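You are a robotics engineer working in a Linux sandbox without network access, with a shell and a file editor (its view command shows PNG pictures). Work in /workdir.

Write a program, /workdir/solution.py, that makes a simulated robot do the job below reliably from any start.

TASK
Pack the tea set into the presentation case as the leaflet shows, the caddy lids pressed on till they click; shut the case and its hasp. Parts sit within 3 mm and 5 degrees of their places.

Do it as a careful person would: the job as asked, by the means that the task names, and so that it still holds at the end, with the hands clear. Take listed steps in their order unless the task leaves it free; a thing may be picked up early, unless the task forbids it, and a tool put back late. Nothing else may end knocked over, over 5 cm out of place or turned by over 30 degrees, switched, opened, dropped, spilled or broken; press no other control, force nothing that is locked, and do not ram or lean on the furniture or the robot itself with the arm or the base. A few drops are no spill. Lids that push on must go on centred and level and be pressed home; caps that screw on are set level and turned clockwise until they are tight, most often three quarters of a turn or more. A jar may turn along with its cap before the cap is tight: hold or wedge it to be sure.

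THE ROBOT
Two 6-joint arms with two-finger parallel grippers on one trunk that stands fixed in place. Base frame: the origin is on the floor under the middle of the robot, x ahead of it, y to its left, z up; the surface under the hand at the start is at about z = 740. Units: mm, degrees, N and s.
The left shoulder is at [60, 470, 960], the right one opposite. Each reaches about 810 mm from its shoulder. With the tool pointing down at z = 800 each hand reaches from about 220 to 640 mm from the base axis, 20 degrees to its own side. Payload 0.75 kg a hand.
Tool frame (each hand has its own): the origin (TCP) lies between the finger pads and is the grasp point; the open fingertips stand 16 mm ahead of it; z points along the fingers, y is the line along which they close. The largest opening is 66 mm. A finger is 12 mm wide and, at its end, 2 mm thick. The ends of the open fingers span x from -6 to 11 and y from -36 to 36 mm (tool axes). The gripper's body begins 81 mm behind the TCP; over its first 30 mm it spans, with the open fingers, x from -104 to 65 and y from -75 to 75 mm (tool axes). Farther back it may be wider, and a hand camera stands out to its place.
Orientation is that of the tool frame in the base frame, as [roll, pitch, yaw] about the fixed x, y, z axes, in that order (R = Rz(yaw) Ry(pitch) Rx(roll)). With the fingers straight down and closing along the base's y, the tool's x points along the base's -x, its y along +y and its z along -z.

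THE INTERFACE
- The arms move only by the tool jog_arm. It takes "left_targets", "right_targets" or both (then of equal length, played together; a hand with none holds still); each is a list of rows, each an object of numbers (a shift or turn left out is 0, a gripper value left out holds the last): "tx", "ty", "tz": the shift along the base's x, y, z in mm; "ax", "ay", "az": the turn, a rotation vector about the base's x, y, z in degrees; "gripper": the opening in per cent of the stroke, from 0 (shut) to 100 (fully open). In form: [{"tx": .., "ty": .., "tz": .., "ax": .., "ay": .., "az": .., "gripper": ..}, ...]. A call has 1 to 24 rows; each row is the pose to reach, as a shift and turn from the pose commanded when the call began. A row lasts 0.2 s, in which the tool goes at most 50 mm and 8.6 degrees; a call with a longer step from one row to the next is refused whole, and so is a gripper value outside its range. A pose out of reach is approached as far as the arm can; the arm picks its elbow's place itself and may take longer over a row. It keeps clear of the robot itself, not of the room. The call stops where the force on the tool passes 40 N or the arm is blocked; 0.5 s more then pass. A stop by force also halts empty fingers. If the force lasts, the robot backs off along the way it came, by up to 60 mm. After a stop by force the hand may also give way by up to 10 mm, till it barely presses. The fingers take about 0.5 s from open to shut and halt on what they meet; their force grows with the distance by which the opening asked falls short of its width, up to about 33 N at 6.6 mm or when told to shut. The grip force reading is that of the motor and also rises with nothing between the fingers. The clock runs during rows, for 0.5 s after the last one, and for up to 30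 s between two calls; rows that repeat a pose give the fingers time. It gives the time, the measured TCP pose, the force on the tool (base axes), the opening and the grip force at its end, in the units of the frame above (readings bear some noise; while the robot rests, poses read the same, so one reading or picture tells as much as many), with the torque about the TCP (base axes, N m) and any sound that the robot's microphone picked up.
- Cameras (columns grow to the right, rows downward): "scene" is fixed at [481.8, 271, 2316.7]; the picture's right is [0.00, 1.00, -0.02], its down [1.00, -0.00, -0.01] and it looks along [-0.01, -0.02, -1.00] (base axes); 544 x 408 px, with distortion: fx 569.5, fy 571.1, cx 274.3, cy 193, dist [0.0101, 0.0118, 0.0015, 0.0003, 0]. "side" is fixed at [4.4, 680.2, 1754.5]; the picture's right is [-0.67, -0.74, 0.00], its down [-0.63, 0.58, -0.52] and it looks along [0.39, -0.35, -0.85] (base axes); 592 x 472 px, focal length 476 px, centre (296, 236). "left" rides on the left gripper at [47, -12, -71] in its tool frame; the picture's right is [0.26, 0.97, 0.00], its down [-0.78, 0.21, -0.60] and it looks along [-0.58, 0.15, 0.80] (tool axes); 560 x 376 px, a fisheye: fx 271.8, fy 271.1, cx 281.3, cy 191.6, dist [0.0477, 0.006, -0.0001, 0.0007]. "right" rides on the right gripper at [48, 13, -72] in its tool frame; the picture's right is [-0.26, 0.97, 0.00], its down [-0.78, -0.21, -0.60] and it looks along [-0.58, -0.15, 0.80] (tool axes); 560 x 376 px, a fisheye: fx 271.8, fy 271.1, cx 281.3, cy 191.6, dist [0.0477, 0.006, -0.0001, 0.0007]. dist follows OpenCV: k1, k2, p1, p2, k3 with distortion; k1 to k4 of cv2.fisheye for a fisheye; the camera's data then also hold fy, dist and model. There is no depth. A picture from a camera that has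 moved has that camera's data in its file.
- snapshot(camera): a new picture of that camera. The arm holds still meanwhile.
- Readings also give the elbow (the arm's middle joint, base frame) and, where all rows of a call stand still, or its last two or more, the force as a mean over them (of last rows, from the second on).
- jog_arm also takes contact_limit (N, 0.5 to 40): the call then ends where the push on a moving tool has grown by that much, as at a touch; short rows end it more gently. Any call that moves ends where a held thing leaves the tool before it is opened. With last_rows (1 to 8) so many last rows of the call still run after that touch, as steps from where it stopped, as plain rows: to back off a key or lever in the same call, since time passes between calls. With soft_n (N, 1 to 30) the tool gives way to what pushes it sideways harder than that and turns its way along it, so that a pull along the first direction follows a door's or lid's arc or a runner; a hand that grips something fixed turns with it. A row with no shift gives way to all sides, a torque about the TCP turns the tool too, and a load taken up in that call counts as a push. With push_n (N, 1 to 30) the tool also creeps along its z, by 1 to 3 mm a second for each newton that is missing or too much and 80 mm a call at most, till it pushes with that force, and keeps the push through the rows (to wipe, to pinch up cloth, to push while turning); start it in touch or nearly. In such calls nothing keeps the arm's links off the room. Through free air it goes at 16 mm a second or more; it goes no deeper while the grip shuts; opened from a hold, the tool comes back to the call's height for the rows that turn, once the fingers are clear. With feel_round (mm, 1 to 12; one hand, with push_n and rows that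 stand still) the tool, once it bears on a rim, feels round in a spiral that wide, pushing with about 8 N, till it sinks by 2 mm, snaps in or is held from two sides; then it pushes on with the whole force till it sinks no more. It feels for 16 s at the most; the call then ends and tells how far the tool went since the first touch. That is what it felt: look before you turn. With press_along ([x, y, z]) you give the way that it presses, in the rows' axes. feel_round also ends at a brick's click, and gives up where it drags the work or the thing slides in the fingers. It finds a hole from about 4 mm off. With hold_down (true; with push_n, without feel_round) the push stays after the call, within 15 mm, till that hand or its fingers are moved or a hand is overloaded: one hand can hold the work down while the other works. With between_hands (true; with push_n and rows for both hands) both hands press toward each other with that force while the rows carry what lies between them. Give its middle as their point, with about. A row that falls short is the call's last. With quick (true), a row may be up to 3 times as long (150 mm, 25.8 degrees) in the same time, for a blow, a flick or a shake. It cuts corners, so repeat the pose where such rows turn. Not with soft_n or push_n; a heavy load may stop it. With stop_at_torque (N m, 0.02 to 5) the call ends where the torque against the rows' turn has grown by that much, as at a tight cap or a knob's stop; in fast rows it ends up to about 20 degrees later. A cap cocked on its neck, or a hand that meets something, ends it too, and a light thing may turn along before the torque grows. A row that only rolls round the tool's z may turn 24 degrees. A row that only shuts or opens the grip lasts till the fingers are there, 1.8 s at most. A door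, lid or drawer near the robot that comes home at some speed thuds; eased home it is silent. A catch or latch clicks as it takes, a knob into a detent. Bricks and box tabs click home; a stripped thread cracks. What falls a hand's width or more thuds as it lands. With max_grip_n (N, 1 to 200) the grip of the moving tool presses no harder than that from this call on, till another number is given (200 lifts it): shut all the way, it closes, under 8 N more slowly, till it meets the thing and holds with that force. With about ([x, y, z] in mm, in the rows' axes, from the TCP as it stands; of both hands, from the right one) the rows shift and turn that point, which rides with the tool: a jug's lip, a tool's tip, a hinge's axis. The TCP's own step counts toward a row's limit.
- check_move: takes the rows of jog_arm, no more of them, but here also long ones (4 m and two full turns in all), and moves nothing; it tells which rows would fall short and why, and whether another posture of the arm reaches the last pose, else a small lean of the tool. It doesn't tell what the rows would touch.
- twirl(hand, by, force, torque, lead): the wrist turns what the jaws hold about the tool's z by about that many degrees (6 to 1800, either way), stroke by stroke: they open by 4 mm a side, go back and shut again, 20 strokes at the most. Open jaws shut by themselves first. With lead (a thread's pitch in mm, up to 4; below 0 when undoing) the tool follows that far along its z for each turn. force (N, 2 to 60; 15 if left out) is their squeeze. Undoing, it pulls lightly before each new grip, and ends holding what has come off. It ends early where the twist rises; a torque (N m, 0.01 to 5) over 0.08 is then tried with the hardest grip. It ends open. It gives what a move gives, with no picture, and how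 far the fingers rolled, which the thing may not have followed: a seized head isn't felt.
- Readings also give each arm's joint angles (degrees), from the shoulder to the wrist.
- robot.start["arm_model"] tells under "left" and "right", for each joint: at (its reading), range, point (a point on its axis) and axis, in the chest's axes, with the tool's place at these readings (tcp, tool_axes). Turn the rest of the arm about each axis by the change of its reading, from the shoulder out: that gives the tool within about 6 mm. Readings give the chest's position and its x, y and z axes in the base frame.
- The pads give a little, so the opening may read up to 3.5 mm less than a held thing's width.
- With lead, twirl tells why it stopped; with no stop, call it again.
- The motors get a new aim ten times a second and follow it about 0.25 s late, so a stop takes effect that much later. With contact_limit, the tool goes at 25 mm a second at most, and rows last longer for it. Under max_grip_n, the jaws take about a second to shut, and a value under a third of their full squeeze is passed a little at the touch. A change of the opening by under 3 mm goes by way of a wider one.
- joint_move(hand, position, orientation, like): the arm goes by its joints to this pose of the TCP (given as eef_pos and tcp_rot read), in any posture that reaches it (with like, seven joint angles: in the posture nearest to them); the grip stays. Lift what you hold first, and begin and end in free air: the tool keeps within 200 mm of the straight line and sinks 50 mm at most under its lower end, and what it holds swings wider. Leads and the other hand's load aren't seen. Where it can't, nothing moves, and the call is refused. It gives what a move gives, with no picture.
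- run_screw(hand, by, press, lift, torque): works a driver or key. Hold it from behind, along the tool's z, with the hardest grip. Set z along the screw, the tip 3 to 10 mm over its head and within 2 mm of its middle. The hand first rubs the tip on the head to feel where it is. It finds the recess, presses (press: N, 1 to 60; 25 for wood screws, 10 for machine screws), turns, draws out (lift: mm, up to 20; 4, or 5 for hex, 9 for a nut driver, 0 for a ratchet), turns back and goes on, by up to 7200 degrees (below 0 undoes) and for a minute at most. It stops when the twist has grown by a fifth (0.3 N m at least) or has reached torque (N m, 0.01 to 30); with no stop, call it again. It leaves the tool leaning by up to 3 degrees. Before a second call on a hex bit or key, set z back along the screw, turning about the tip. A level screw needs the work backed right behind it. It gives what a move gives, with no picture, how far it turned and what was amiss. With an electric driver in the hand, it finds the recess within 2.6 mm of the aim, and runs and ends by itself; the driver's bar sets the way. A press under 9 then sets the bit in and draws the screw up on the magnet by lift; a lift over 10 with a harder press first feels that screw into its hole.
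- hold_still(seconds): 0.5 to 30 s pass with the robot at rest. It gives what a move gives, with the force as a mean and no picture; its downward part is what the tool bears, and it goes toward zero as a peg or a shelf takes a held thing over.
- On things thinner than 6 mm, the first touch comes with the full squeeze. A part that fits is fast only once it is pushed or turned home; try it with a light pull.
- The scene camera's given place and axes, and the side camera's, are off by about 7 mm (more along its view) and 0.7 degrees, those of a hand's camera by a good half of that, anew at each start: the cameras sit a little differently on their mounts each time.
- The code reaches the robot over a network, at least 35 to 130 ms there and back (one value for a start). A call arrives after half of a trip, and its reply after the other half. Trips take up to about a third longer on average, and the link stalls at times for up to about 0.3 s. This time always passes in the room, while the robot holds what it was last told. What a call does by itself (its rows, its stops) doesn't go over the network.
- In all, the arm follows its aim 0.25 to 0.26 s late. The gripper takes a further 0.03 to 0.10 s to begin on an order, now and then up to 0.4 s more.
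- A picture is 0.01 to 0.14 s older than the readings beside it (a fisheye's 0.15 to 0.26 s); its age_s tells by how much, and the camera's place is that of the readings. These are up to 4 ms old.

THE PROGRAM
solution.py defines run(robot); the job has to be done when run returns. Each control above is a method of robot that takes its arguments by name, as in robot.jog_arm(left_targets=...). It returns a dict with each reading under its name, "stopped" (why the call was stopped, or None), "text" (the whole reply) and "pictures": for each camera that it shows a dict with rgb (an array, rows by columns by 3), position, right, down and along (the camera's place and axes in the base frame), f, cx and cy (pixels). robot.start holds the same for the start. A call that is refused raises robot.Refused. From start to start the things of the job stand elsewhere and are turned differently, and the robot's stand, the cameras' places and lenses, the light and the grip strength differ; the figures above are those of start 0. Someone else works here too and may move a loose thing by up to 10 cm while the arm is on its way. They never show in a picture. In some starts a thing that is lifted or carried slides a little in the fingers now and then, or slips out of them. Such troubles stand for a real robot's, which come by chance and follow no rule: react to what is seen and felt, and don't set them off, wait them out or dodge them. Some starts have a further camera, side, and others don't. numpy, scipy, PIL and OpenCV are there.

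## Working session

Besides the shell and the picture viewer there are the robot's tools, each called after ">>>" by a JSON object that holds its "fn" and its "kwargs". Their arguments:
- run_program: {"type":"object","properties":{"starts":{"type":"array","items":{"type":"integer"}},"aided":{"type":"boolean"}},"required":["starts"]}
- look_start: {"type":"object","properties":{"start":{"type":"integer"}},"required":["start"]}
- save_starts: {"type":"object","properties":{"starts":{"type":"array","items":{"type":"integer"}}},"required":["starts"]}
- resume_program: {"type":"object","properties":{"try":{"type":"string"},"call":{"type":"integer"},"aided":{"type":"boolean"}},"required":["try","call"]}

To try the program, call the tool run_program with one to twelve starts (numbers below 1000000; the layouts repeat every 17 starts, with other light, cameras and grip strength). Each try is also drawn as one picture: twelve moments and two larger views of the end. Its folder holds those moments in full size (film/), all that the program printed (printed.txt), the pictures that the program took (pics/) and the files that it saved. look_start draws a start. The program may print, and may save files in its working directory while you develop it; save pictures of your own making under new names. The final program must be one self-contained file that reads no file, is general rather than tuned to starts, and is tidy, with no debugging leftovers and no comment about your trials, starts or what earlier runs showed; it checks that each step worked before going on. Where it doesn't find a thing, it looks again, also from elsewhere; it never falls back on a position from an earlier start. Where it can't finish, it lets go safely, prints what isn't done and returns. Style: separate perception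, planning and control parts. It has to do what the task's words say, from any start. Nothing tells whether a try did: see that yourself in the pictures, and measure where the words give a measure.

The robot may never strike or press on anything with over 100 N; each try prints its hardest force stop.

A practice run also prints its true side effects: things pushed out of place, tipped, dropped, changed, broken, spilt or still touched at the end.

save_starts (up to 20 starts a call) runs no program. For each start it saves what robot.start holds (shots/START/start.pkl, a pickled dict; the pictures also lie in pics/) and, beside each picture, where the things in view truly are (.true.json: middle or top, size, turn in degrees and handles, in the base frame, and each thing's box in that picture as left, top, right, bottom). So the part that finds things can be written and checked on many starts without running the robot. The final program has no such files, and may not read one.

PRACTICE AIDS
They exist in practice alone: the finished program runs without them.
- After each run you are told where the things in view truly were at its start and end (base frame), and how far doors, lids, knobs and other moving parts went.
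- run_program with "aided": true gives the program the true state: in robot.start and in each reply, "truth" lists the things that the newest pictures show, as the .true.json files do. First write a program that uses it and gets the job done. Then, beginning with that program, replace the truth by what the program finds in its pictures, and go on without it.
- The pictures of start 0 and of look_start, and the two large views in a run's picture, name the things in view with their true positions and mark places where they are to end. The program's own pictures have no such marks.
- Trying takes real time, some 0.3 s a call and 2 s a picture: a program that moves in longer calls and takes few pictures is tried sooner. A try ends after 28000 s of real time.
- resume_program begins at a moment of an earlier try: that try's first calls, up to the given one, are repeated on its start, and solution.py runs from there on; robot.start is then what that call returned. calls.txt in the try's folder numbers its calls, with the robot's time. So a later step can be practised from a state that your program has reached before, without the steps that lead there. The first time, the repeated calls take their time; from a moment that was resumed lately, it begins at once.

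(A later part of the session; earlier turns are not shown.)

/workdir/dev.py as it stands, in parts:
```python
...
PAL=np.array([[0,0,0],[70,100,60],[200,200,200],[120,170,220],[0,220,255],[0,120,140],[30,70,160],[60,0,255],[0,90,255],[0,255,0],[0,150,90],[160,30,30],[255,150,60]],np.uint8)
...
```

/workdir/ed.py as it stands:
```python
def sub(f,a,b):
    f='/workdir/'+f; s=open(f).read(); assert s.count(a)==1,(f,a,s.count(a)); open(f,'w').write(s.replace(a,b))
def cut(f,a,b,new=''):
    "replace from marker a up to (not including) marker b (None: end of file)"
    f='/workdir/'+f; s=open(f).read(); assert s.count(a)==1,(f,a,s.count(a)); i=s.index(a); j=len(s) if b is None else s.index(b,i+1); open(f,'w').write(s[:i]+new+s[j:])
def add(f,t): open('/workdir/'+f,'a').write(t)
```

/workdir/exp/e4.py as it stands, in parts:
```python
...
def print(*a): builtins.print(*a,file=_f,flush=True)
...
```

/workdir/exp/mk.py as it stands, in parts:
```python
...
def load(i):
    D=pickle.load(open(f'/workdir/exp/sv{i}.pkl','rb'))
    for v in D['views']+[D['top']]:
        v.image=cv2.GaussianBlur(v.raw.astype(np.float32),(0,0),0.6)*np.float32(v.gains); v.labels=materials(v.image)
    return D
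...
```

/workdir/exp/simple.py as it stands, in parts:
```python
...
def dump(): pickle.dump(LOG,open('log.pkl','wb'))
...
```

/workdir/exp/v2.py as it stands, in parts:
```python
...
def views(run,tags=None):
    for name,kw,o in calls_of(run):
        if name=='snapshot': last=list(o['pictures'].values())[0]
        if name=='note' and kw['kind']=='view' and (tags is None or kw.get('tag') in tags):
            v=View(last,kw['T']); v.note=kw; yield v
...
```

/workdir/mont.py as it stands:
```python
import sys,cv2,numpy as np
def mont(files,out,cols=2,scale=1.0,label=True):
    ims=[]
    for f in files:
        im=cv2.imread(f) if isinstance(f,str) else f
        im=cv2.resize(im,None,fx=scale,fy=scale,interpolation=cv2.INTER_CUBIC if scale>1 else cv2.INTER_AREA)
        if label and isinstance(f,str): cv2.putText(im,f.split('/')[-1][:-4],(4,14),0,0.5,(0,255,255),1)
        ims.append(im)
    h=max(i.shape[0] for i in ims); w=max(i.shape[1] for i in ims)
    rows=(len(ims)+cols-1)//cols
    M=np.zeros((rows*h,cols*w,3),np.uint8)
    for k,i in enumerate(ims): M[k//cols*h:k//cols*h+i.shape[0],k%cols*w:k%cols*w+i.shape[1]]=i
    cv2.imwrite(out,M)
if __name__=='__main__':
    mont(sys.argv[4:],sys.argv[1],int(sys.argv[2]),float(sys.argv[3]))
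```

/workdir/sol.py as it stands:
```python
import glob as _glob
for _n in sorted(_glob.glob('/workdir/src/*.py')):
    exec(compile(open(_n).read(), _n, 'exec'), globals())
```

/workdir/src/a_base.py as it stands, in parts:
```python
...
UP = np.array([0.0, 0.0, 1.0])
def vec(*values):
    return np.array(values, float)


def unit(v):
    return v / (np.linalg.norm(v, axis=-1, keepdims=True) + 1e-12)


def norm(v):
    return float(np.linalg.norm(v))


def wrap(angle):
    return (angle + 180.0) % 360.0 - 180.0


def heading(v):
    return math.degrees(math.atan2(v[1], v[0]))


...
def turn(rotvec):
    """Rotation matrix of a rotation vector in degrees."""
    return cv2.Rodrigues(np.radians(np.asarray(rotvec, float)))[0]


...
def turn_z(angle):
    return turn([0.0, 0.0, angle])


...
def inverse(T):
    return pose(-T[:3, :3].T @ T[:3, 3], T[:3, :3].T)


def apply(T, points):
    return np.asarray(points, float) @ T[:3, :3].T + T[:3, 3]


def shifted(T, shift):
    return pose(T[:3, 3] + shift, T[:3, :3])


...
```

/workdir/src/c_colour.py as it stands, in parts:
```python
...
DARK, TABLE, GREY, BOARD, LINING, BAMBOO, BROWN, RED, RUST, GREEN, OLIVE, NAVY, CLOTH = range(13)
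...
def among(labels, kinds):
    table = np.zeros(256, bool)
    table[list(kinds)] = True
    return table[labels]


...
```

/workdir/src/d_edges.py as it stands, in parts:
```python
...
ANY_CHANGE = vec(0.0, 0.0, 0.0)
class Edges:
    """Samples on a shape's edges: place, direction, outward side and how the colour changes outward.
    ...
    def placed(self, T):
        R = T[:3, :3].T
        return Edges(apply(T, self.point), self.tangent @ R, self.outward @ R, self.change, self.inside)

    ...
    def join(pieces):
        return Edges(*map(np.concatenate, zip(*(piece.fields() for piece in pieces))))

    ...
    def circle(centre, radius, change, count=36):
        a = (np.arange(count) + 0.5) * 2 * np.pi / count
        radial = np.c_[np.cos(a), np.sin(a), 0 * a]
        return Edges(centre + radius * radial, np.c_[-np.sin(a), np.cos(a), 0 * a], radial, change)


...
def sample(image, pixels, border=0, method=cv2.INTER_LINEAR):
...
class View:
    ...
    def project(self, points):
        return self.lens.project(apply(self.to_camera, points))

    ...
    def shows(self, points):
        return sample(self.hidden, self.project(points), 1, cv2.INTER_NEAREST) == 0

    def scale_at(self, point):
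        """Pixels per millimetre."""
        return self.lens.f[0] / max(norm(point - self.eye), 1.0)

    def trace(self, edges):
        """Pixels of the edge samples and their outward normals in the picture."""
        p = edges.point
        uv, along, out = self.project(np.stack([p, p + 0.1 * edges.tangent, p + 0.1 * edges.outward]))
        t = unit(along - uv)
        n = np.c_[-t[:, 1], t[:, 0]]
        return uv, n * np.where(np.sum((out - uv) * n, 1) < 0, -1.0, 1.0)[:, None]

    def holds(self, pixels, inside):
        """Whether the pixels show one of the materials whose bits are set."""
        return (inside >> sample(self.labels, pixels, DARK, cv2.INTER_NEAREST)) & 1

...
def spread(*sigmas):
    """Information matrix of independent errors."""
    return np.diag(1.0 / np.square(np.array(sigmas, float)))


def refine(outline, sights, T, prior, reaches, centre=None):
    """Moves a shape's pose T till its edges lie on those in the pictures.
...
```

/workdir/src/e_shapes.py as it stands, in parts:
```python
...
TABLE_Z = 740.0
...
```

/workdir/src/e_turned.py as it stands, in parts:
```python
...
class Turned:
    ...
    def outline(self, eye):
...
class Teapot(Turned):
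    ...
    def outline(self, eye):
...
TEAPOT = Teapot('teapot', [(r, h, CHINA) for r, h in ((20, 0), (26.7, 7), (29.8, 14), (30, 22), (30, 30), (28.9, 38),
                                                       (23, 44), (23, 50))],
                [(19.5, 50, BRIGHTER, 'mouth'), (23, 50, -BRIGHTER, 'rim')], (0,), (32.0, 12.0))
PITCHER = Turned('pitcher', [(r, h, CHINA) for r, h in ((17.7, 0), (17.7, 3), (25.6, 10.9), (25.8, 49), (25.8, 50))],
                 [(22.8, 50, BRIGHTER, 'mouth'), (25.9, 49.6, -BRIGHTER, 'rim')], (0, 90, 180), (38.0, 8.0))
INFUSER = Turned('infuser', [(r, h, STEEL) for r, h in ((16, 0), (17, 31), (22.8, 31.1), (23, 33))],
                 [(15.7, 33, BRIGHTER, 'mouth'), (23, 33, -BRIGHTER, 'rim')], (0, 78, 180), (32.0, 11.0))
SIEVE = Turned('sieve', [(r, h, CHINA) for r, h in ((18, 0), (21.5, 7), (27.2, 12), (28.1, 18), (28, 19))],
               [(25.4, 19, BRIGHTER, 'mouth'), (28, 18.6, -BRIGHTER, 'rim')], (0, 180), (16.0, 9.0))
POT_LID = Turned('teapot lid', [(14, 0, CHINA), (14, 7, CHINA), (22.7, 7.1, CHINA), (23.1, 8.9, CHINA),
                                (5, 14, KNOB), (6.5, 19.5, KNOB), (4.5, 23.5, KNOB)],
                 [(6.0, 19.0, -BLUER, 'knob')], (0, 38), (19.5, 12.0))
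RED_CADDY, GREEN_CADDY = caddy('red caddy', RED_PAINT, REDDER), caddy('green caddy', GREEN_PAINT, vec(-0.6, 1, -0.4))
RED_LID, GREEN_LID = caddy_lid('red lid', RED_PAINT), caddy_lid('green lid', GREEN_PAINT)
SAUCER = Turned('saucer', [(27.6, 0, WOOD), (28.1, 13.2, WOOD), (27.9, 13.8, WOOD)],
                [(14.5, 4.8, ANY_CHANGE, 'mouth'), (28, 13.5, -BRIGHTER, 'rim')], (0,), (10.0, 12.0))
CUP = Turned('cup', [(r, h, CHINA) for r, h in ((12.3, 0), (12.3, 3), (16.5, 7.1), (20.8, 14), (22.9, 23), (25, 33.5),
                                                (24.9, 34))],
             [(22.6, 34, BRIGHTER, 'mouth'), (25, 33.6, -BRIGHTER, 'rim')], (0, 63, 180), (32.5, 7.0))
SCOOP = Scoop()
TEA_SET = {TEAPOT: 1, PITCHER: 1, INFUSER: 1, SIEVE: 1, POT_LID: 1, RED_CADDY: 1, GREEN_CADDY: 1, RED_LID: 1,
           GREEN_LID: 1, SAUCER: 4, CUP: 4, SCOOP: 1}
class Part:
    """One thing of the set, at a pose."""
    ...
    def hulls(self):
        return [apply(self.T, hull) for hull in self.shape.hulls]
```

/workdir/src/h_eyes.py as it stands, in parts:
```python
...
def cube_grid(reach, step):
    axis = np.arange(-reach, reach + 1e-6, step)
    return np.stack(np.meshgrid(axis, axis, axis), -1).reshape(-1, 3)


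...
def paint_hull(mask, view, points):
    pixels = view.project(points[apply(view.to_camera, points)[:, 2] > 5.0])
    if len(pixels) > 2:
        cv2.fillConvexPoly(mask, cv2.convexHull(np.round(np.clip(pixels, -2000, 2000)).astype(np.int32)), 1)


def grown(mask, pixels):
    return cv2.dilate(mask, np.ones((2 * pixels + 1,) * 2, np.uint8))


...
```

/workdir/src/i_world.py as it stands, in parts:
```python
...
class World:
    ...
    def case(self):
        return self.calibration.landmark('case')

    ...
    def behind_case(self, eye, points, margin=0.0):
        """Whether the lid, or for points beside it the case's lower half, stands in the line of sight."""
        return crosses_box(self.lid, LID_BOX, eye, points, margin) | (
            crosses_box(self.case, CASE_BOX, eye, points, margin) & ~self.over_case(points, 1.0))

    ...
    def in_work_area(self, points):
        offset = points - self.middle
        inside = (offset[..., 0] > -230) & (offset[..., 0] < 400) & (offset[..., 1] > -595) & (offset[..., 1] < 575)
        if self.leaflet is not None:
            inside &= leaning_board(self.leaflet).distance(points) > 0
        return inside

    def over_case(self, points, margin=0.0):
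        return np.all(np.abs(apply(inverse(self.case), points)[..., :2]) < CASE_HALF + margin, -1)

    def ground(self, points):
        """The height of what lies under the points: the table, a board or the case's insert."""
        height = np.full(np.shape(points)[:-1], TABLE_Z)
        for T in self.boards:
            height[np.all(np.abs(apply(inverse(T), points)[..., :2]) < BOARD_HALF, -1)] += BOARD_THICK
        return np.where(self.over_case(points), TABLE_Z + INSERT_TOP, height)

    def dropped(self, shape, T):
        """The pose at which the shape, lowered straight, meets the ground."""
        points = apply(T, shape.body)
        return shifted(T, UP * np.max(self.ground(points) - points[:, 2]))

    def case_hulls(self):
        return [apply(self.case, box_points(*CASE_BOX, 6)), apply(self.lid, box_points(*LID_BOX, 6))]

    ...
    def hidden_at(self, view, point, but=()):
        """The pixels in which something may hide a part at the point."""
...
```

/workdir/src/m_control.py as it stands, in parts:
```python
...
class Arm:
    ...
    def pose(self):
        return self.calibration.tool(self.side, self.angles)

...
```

View /workdir/v/a.png

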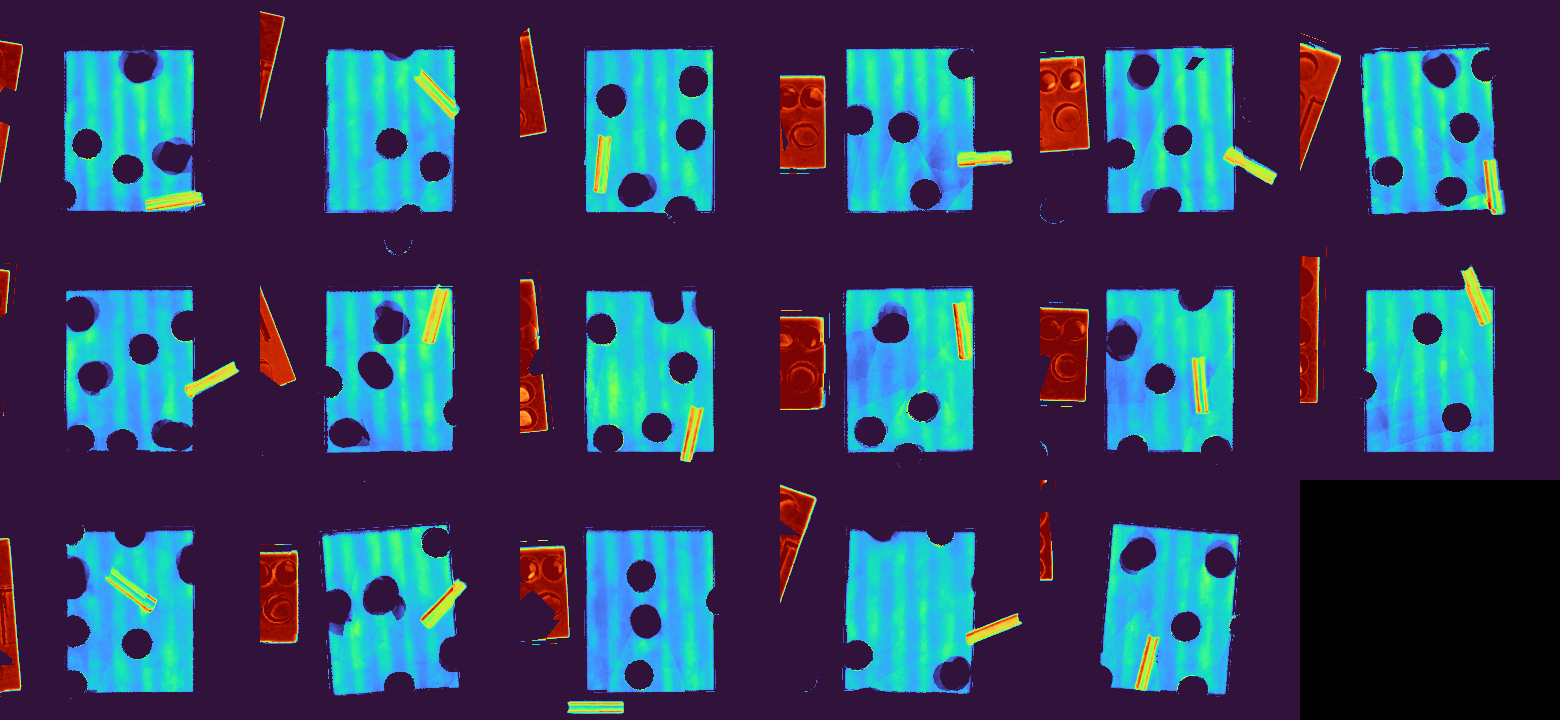

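```bash
cd /workdir && cat > src/j_find.py <<'E'

# ======================================================================
# Perception: finding the parts in several views
# ======================================================================

SHAPES_OF_MATERIAL = [((BROWN,), 0.5, (SAUCER,)), ((RED, RUST), 0.15, (RED_CADDY, RED_LID)),
                      ((GREEN, OLIVE), 0.15, (GREEN_CADDY, GREEN_LID)),
                      ((GREY, DARK), 0.5, (CUP, TEAPOT, PITCHER, INFUSER, SIEVE, POT_LID))]
LYING_FLAT, LYING_TILTED = spread(8, 8, 0.05, 0.02, 0.02, 10), spread(8, 8, 2, 6, 6, 10)


class Footprints:
    """What some views show just above the ground, in the cells of a grid."""
    cell = 3.0

    def __init__(self, world, views, low, high):
        self.world, self.views = world, views
        grid = np.stack(np.meshgrid(*(np.arange(a, b, self.cell) for a, b in zip(low, high)), [0.0], indexing='ij'), -1)
        self.shape, self.points = grid.shape[:2], grid.reshape(-1, 3)
        self.points[:, 2] = world.ground(self.points) + 7.0
        self.open = world.in_work_area(self.points)
        self.pixels = [view.project(self.points) for view in views]
        self.labels = np.array([sample(view.labels, uv, DARK, cv2.INTER_NEAREST) for view, uv in zip(views, self.pixels)])
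        distances = np.array([np.linalg.norm(self.points - view.eye, axis=1) for view in views])
        self.weights = np.float32(np.clip(330.0 / distances, 0, 1) ** 2 * (distances < 520.0))
        for view, weights in zip(views, self.weights):
            weights *= view.shows(self.points) & ~world.behind_case(view.eye, self.points, 4.0)
        self.inside_case = world.over_case(self.points, 4.0)
        for part in world.parts:
            self.explain(part)

    def explain(self, part):
        """Leaves out the pixels that show this part."""
        for view, pixels, weights in zip(self.views, self.pixels, self.weights):
            mask = np.zeros_like(view.hidden)
            for hull in part.hulls():
                paint_hull(mask, view, hull)
            if mask.any():
                weights *= sample(grown(mask, 2), pixels, 0, cv2.INTER_NEAREST) == 0

    def share(self, kinds, cells=slice(None)):
        return np.sum(self.weights[:, cells] * among(self.labels[:, cells], kinds), 0)

    def spots(self):
        """Gives the middles of unexplained patches, the widest first, each with the shapes that its colours allow."""
        while True:
            total = self.weights.sum(0)
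            bare = np.where(self.inside_case, self.share((LINING, BAMBOO, NAVY, BOARD, DARK)),
                            self.share((TABLE, BOARD, BAMBOO, CLOTH)))
            taken = np.uint8(self.open & (total > 0.2) & (bare < 0.3 * total)).reshape(self.shape)
            width = cv2.distanceTransform(np.pad(taken, 1), cv2.DIST_L2, 5)[1:-1, 1:-1] * self.cell
            if width.max() < 8.5:
                return
            spot = self.points[cv2.GaussianBlur(width, (0, 0), 1.0).argmax()]
            away = np.linalg.norm((self.points - spot)[:, :2], axis=1)
            near = (away < 25.0) & (taken.ravel() > 0)
            self.open &= away > max(width.max(), 15.0)
            yield spot, [shape for kinds, least, shapes in SHAPES_OF_MATERIAL for shape in shapes
                         if self.share(kinds, near).sum() > least * total[near].sum()]

    def scoop(self):
        """The rough pose of the longish patch that is yellower than the boards, or None."""
        yellow = np.zeros(len(self.points))
        for view, pixels, labels, weights in zip(self.views, self.pixels, self.labels, self.weights):
            level = np.log(sample(view.image, pixels) + 3)
            yellow += weights * (level[:, 1] - level[:, 2]) * among(labels, (BOARD, BAMBOO, LINING))
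        yellow = yellow / (self.weights.sum(0) + 1e-3) + 0.07 * (self.points[:, 2] < TABLE_Z + 10.0)
        yellow = np.float32(np.clip(yellow - 0.33, 0, 0.12) / 0.12 * (self.open & ~self.inside_case)).reshape(self.shape)
        offsets = self.cell * np.moveaxis(np.indices((49, 49)) - 24.0, 0, -1)
        best = (0.35, None)
        for yaw in range(0, 180, 5):
            beyond = np.max(np.abs(offsets @ turn_z(yaw)[:2, :2]) - vec(SCOOP.half_length, SCOOP.radius), -1)
            inner, outer = beyond < 0, (beyond > 3) & (beyond < 12)
            merit = cv2.filter2D(yellow, -1, np.float32(inner / inner.sum() - outer / outer.sum()),
                                 borderType=cv2.BORDER_CONSTANT)
            if merit.max() > best[0]:
                best = (merit.max(), pose(self.points[merit.argmax()] - 7.0 * UP, turn_z(yaw)))
        return best[1]


def best_sights(world, views, spot, count, but=()):
    """The views that show the spot best, each with the pixels in which something may hide it."""
    around = spot + 25.0 * np.vstack([np.eye(3), -np.eye(3)[:2], 2 * UP])
    merits = [np.mean(view.shows(around) & ~world.behind_case(view.eye, around)) ** 2 * view.scale_at(spot)
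              for view in views]
    return [(views[i], world.hidden_at(views[i], spot + 10.0 * UP, but))
            for i in np.argsort(merits)[::-1][:count] if merits[i] > 0.25 * max(merits)]


def resting_poses(world, shape, spot):
    """Ways in which the shape may rest at the spot, each with the information on how well it holds."""
    ring = Edges.circle(spot, 30.0, ANY_CHANGE, 24)
    levels = world.ground(ring.point)
    yaws = [0] if shape.round else range(0, 360, 15)

    def over_spot(R):
        return pose(spot - R @ shape.middle, R)

    for level in np.unique(levels):
        for tilt in shape.tilts:
            for yaw in range(0, 360, 30) if tilt % 180 else yaws:
                T = over_spot(turn_z(yaw) @ turn([0, tilt, 0]))
                yield shifted(T, UP * (level - apply(T, shape.body)[:, 2].min())), LYING_TILTED if tilt % 180 else LYING_FLAT
    if np.ptp(levels):
        downhill = unit((levels.mean() - levels) @ ring.outward)
        for tilt in (12, 25):
            for yaw in yaws:
                R = turn(np.cross(UP, downhill) * tilt) @ turn_z(yaw)
                yield world.dropped(shape, over_spot(R)), LYING_TILTED


def contrast(shape, T, sights, shifts, offsets):
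    """For each shift of the shape, the share of its silhouette at which its own material ends."""
    gain, count = np.zeros(len(shifts)), 8.0
    for view, hidden in sights:
        edges = shape.outline(apply(inverse(T), view.eye))
        edges = edges[edges.inside > 0].placed(T)
        uv, normals = view.trace(edges)
        middle = apply(T, shape.middle)
        uv = uv + (view.project(middle + shifts) - view.project(middle))[:, None]
        seen = sample(hidden, uv, 1, cv2.INTER_NEAREST) == 0
        for offset in offsets:
            step = normals * max(1.5, offset * view.scale_at(middle))
            gain += np.sum(seen * (view.holds(uv - step, edges.inside) - view.holds(uv + step, edges.inside)), 1)
            count = count + seen.sum(1)
    return gain / count


def identify(world, sights, spot, shapes):
    """The part that best explains what the views show at the spot, with its merit (up to 1)."""
    shifts = cube_grid(18.0, 3.0)
    shifts = shifts[shifts[:, 2] == 0]
    rough = []
    for shape in shapes:
        guesses = []
        for T, prior in resting_poses(world, shape, spot):
            merits = contrast(shape, T, sights[:3], shifts, (2.0, 5.0))
            guesses.append((merits.max() + 0.03 * (prior is LYING_FLAT), shape, shifted(T, shifts[merits.argmax()]), prior))
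        rough += sorted(guesses, key=lambda guess: -guess[0])[:3]
    rough.sort(key=lambda guess: -guess[0])
    results = [(0.0, None)]
    for merit, shape, T, prior in rough[:6]:
        if merit > max(rough[0][0] - 0.2, 0.25):
            fit = refine(shape.outline, sights, T, prior, (5, 3, 2))
            merit = 0.5 * (fit.support + contrast(shape, fit.T, sights, np.zeros((1, 3)), (1.8,))[0])
            results.append((merit + 0.03 * (prior is LYING_FLAT), Part(shape, fit.T)))
    return max(results, key=lambda result: result[0])


def find_parts(world, views, low, high):
    """Adds the parts that the views show between two corners, as far as the set still lacks them."""
    footprints = Footprints(world, views, low, high)
    for spot, shapes in footprints.spots():
        shapes = [shape for shape in shapes if shape in world.missing()]
        merit, part = identify(world, best_sights(world, views, spot, 4), spot, shapes)
        if merit > 0.45:
            part.merit = merit
            world.parts.append(part)
            footprints.explain(part)
    T = footprints.scoop() if SCOOP in world.missing() else None
    if T is not None:
        world.parts.append(Part(SCOOP, T))
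        world.parts[-1].merit = 0
E
./py - <<'E'
from ed import *
sub('src/i_world.py','    def case_hulls','''    def missing(self):
        """The shapes of which the set has more than have been found."""
        return [shape for shape, count in TEA_SET.items() if sum(part.shape is shape for part in self.parts) < count]

    def case_hulls''')
sub('src/i_world.py','(offset[..., 0] > -230)','(offset[..., 0] > -213)')
E
cat > exp/fp.py <<'E'
from mk import *
NAMES={'bamboo saucer':'saucer','flowered cup':'cup','tea sieve':'sieve'}
def check(i,W,truth,verbose=True):
    c=[t for t in truth if 'case' in t['name']][0]; M=pose([*c['centre'][:2],740],turn_z(heading(W.case[:3,0])))@inverse(W.case)
    out=[]; worst=0
    for t in truth:
        if t is c: continue
        n=NAMES.get(t['name'],t['name']); p=min(W.parts,key=lambda p:norm(apply(M,p.middle)-t['centre'])); e=apply(M,p.middle)-t['centre']
        if p.shape.name!=n or norm(e)>20: out.append(f"MISS {n} {t['centre']} tilt {t['tilt']} got {p.shape.name} {p.merit:.2f}"); continue
        if abs(e[2])>3 or norm(e)>9 or abs(p.tilt-t['tilt'])>5 or p.merit<.7 or (n=='teapot' and abs(wrap(heading(p.T[:3,0])-t['yaw']+180))>6): out.append(f"{n} e{np.round(e)} tilt {p.tilt:.0f}/{t['tilt']} m {p.merit:.2f}"+(f" yaw {heading(p.T[:3,0]):.0f}/{t['yaw']}" if n=='teapot' else ''))
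    print(i,len(W.parts),[s.name for s in W.missing()],'; '.join(out),flush=True)
if __name__=='__main__':
  for i in map(int,sys.argv[1:]):
    D=load(i); W=D['world']; t0=time.process_time()
    find_parts(W,D['views'],W.middle[:2]+(-230,-600),W.middle[:2]+(400,580))
    print('%.0fs'%(time.process_time()-t0),end=' '); check(i,W,D['truth'])
    pickle.dump([(p.shape.name,p.T) for p in W.parts],open(f'exp/parts{i}.pkl','wb'))
E
./py exp/fp.py 0 1 2 3 4 5 6 7 8 > v/o1.txt 2>&1 & ./py exp/fp.py 9 10 11 12 13 14 15 16 > v/o2.txt 2>&1; wait; cat v/o1.txt v/o2.txt
```

```text
6s 0 17 ['infuser'] teapot e[ 1. -4.  0.] tilt 0/0 m 0.62 yaw -90/-90.0; MISS infuser [256.0, 389.0, 757.0] tilt 91 got teapot 0.62; green caddy e[ 2. -4.  0.] tilt 0/0 m 0.70
7s 1 18 [] teapot e[-1. -2.  0.] tilt 0/0 m 0.72 yaw -3/-3.0; red caddy e[-2. -3.  0.] tilt 0/0 m 0.52; green caddy e[-3. -4. -0.] tilt 0/0 m 0.62; saucer e[-2. -4. -0.] tilt 0/0 m 0.66; cup e[ 1. -4.  0.] tilt 0/0 m 0.67
8s 2 18 [] teapot e[-0. -2.  0.] tilt 0/0 m 0.63 yaw -178/-178.0; infuser e[ 0. -3.  0.] tilt 0/0 m 0.59; red caddy e[ 1. -3.  0.] tilt 0/0 m 0.58; green caddy e[-0. -3. -0.] tilt 0/0 m 0.59; cup e[-0. -2. -0.] tilt 0/0 m 0.66
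9s 3 18 [] teapot e[-6. -1.  0.] tilt 0/0 m 0.60 yaw -147/-147.0; green caddy e[-5.  1. -0.] tilt 0/0 m 0.50; cup e[-3. -1. -0.] tilt 0/0 m 0.69; cup e[9. 5. 3.] tilt 59/0 m 0.64; cup e[-3. -1. -0.] tilt 64/64 m 0.53; cup e[-1. -2.  1.] tilt 63/64 m 0.66
8s 4 18 [] teapot e[-5.  2. -0.] tilt 0/0 m 0.70 yaw 176/176.0; red caddy e[-4.  1. -0.] tilt 0/0 m 0.67; green caddy e[-4.  2. -0.] tilt 0/0 m 0.61; saucer e[-5.  0. -0.] tilt 0/0 m 0.64; cup e[-5. -0.  0.] tilt 63/64 m 0.68
10s 5 16 ['infuser', 'red caddy'] teapot e[-2. -4.  0.] tilt 0/0 m 0.73 yaw -74/-74.0; MISS infuser [278.0, 329.0, 760.0] tilt 19 got teapot 0.73; MISS red caddy [496.0, 416.0, 777.0] tilt 0 got red lid 0.98; green caddy e[-1. -3. -0.] tilt 0/0 m 0.60; cup e[ 5. -3. -2.] tilt 0/64 m 0.55; cup e[ 2. -5.  0.] tilt 0/0 m 0.67; cup e[ 1. -4.  0.] tilt 0/0 m 0.67
8s 6 18 [] teapot e[-5.  5.  0.] tilt 0/0 m 0.73 yaw -163/-163.0; red caddy e[-2.  4. -0.] tilt 0/0 m 0.55
9s 7 17 ['infuser'] teapot e[-2. -4. -0.] tilt 0/0 m 0.73 yaw -178/-179.0; MISS infuser [295.0, 175.0, 759.0] tilt 80 got teapot lid 0.82; red caddy e[-0. -2. -0.] tilt 0/0 m 0.61; saucer e[ 2. -3. -0.] tilt 0/0 m 0.45; cup e[ 3. -7.  0.] tilt 60/62 m 0.64
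8s 8 18 [] teapot e[-3.  3.  1.] tilt 16/16 m 0.60 yaw -99/-99.0; cup e[2. 3. 0.] tilt 0/0 m 0.62; cup e[2. 5. 0.] tilt 0/0 m 0.68
10s 9 18 [] teapot e[-7.  2.  0.] tilt 0/0 m 0.80 yaw -144/-144.0; red caddy e[-4.  2.  0.] tilt 0/0 m 0.70; saucer e[-4.  0. -0.] tilt 0/0 m 0.69
6s 10 18 [] teapot e[-7.  1. -0.] tilt 0/0 m 0.69 yaw -162/-162.0; infuser e[-5.  0.  0.] tilt 0/0 m 0.69; green caddy e[-7.  1. -0.] tilt 0/0 m 0.56
7s 11 18 [] teapot e[0. 5. 0.] tilt 0/0 m 0.68 yaw -62/-62.0; green caddy e[-0.  6.  0.] tilt 0/0 m 0.57; saucer e[-1.  4. -0.] tilt 0/0 m 0.66
10s 12 18 [] teapot e[-2. -1. -0.] tilt 0/0 m 0.78 yaw 137/136.0; red caddy e[-1. -2.  0.] tilt 0/0 m 0.65; cup e[ 1. -4.  0.] tilt 0/0 m 0.67
8s 13 18 [] teapot e[-6. -1.  0.] tilt 0/0 m 0.58 yaw -153/-153.0; infuser e[-4.  1.  0.] tilt 0/0 m 0.67; red caddy e[-4.  1. -0.] tilt 0/0 m 0.58; green caddy e[-3.  3.  0.] tilt 0/0 m 0.60; cup e[-3. -1.  0.] tilt 0/0 m 0.62; cup e[-3. -2.  0.] tilt 0/0 m 0.69; cup e[-2. -2.  0.] tilt 0/0 m 0.67; saucer e[-2. -2. -0.] tilt 0/0 m 0.66; cup e[-2. -2.  0.] tilt 0/0 m 0.67
7s 14 18 [] teapot e[-8.  1.  0.] tilt 0/0 m 0.70 yaw 50/49.0; red caddy e[-8.  2.  0.] tilt 0/0 m 0.62; green caddy e[-7.  2. -0.] tilt 0/0 m 0.67
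7s 15 17 ['green caddy'] teapot e[3. 2. 0.] tilt 0/0 m 0.65 yaw 33/34.0; MISS infuser [476.0, 544.0, 764.0] tilt 0 got cup 0.46; MISS green caddy [495.0, 466.0, 777.0] tilt 0 got cup 0.46; saucer e[-2. -0. -0.] tilt 0/0 m 0.64; MISS cup [660.0, -52.0, 765.0] tilt 0 got infuser 0.50
8s 16 18 [] teapot e[ 2. 11.  0.] tilt 24/20 m 0.62 yaw 89/99.0; infuser e[-1.  8.  0.] tilt 0/0 m 0.69; saucer e[-2.  7. -0.] tilt 0/0 m 0.59
```

```bash
cd /workdir && cat >> dev.py <<'E'
def crop(v,p,half=50,n=200,parts=(),hidden=None,labels=False,gain=1.15):
    import sol
    g=vars(sol); z=sol.unit(p-v.eye); x=np.cross(z,(0,0,1.)); x=sol.unit(x if np.linalg.norm(x)>.05 else np.cross(z,[1,0,0])); y=np.cross(z,x); d=np.linalg.norm(p-v.eye)
    s=(np.arange(n)+.5)/n*2*half-half; uv=v.project(p+s[None,:,None]*x+s[:,None,None]*y).astype(np.float32)
    im=cv2.remap(PAL[v.labels],uv[...,0],uv[...,1],cv2.INTER_NEAREST) if labels else np.uint8(np.clip(cv2.remap(np.ascontiguousarray(v.raw[...,::-1]),uv[...,0],uv[...,1],cv2.INTER_CUBIC)*gain,0,255))
    if hidden is not None: im[(cv2.remap(hidden,uv[...,0],uv[...,1],cv2.INTER_NEAREST)>0)&(np.indices((n,n)).sum(0)%6==0)]=(255,0,255)
    for part in parts:
        Q=part if isinstance(part,np.ndarray) else sol.apply(part.T,part.shape.outline(sol.apply(sol.inverse(part.T),v.eye)).point)
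        q=Q-v.eye; q=q*(d/(q@z))[...,None]
        for u in np.stack([(q@x+half)/2/half*n-.5,(q@y+half)/2/half*n-.5],-1): cv2.circle(im,(int(round(u[0]*4)),int(round(u[1]*4))),3,(0,0,255),-1,cv2.LINE_AA,2)
    return im
E
cat > exp/t.py <<'E'
from mk import *
from mont import mont
ims=[]; S={s.name:s for s in TEA_SET}
for a in sys.argv[1:]:
    i,x,y=map(int,a.split(',')); D=load(i); W=D['world']; W.parts=[Part(S[n],T) for n,T in pickle.load(open(f'exp/parts{i}.pkl','rb'))]
    p=vec(x,y,760); near=[q for q in W.parts if norm(q.middle-p)<30]
    s=best_sights(W,D['views'],p,4,near); row=[crop(v,p,55,190,near,h,l) for l in (0,1) for v,h in s]
    ims+=row+[row[0]*0]*(8-len(row))
mont(ims,'v/a.png',8,1)
E
./py exp/t.py 0,256,389 5,278,329 5,496,416 7,295,175 15,495,466 15,660,-52 3,765,-260 5,660,-206
```

```text
(no output)
```

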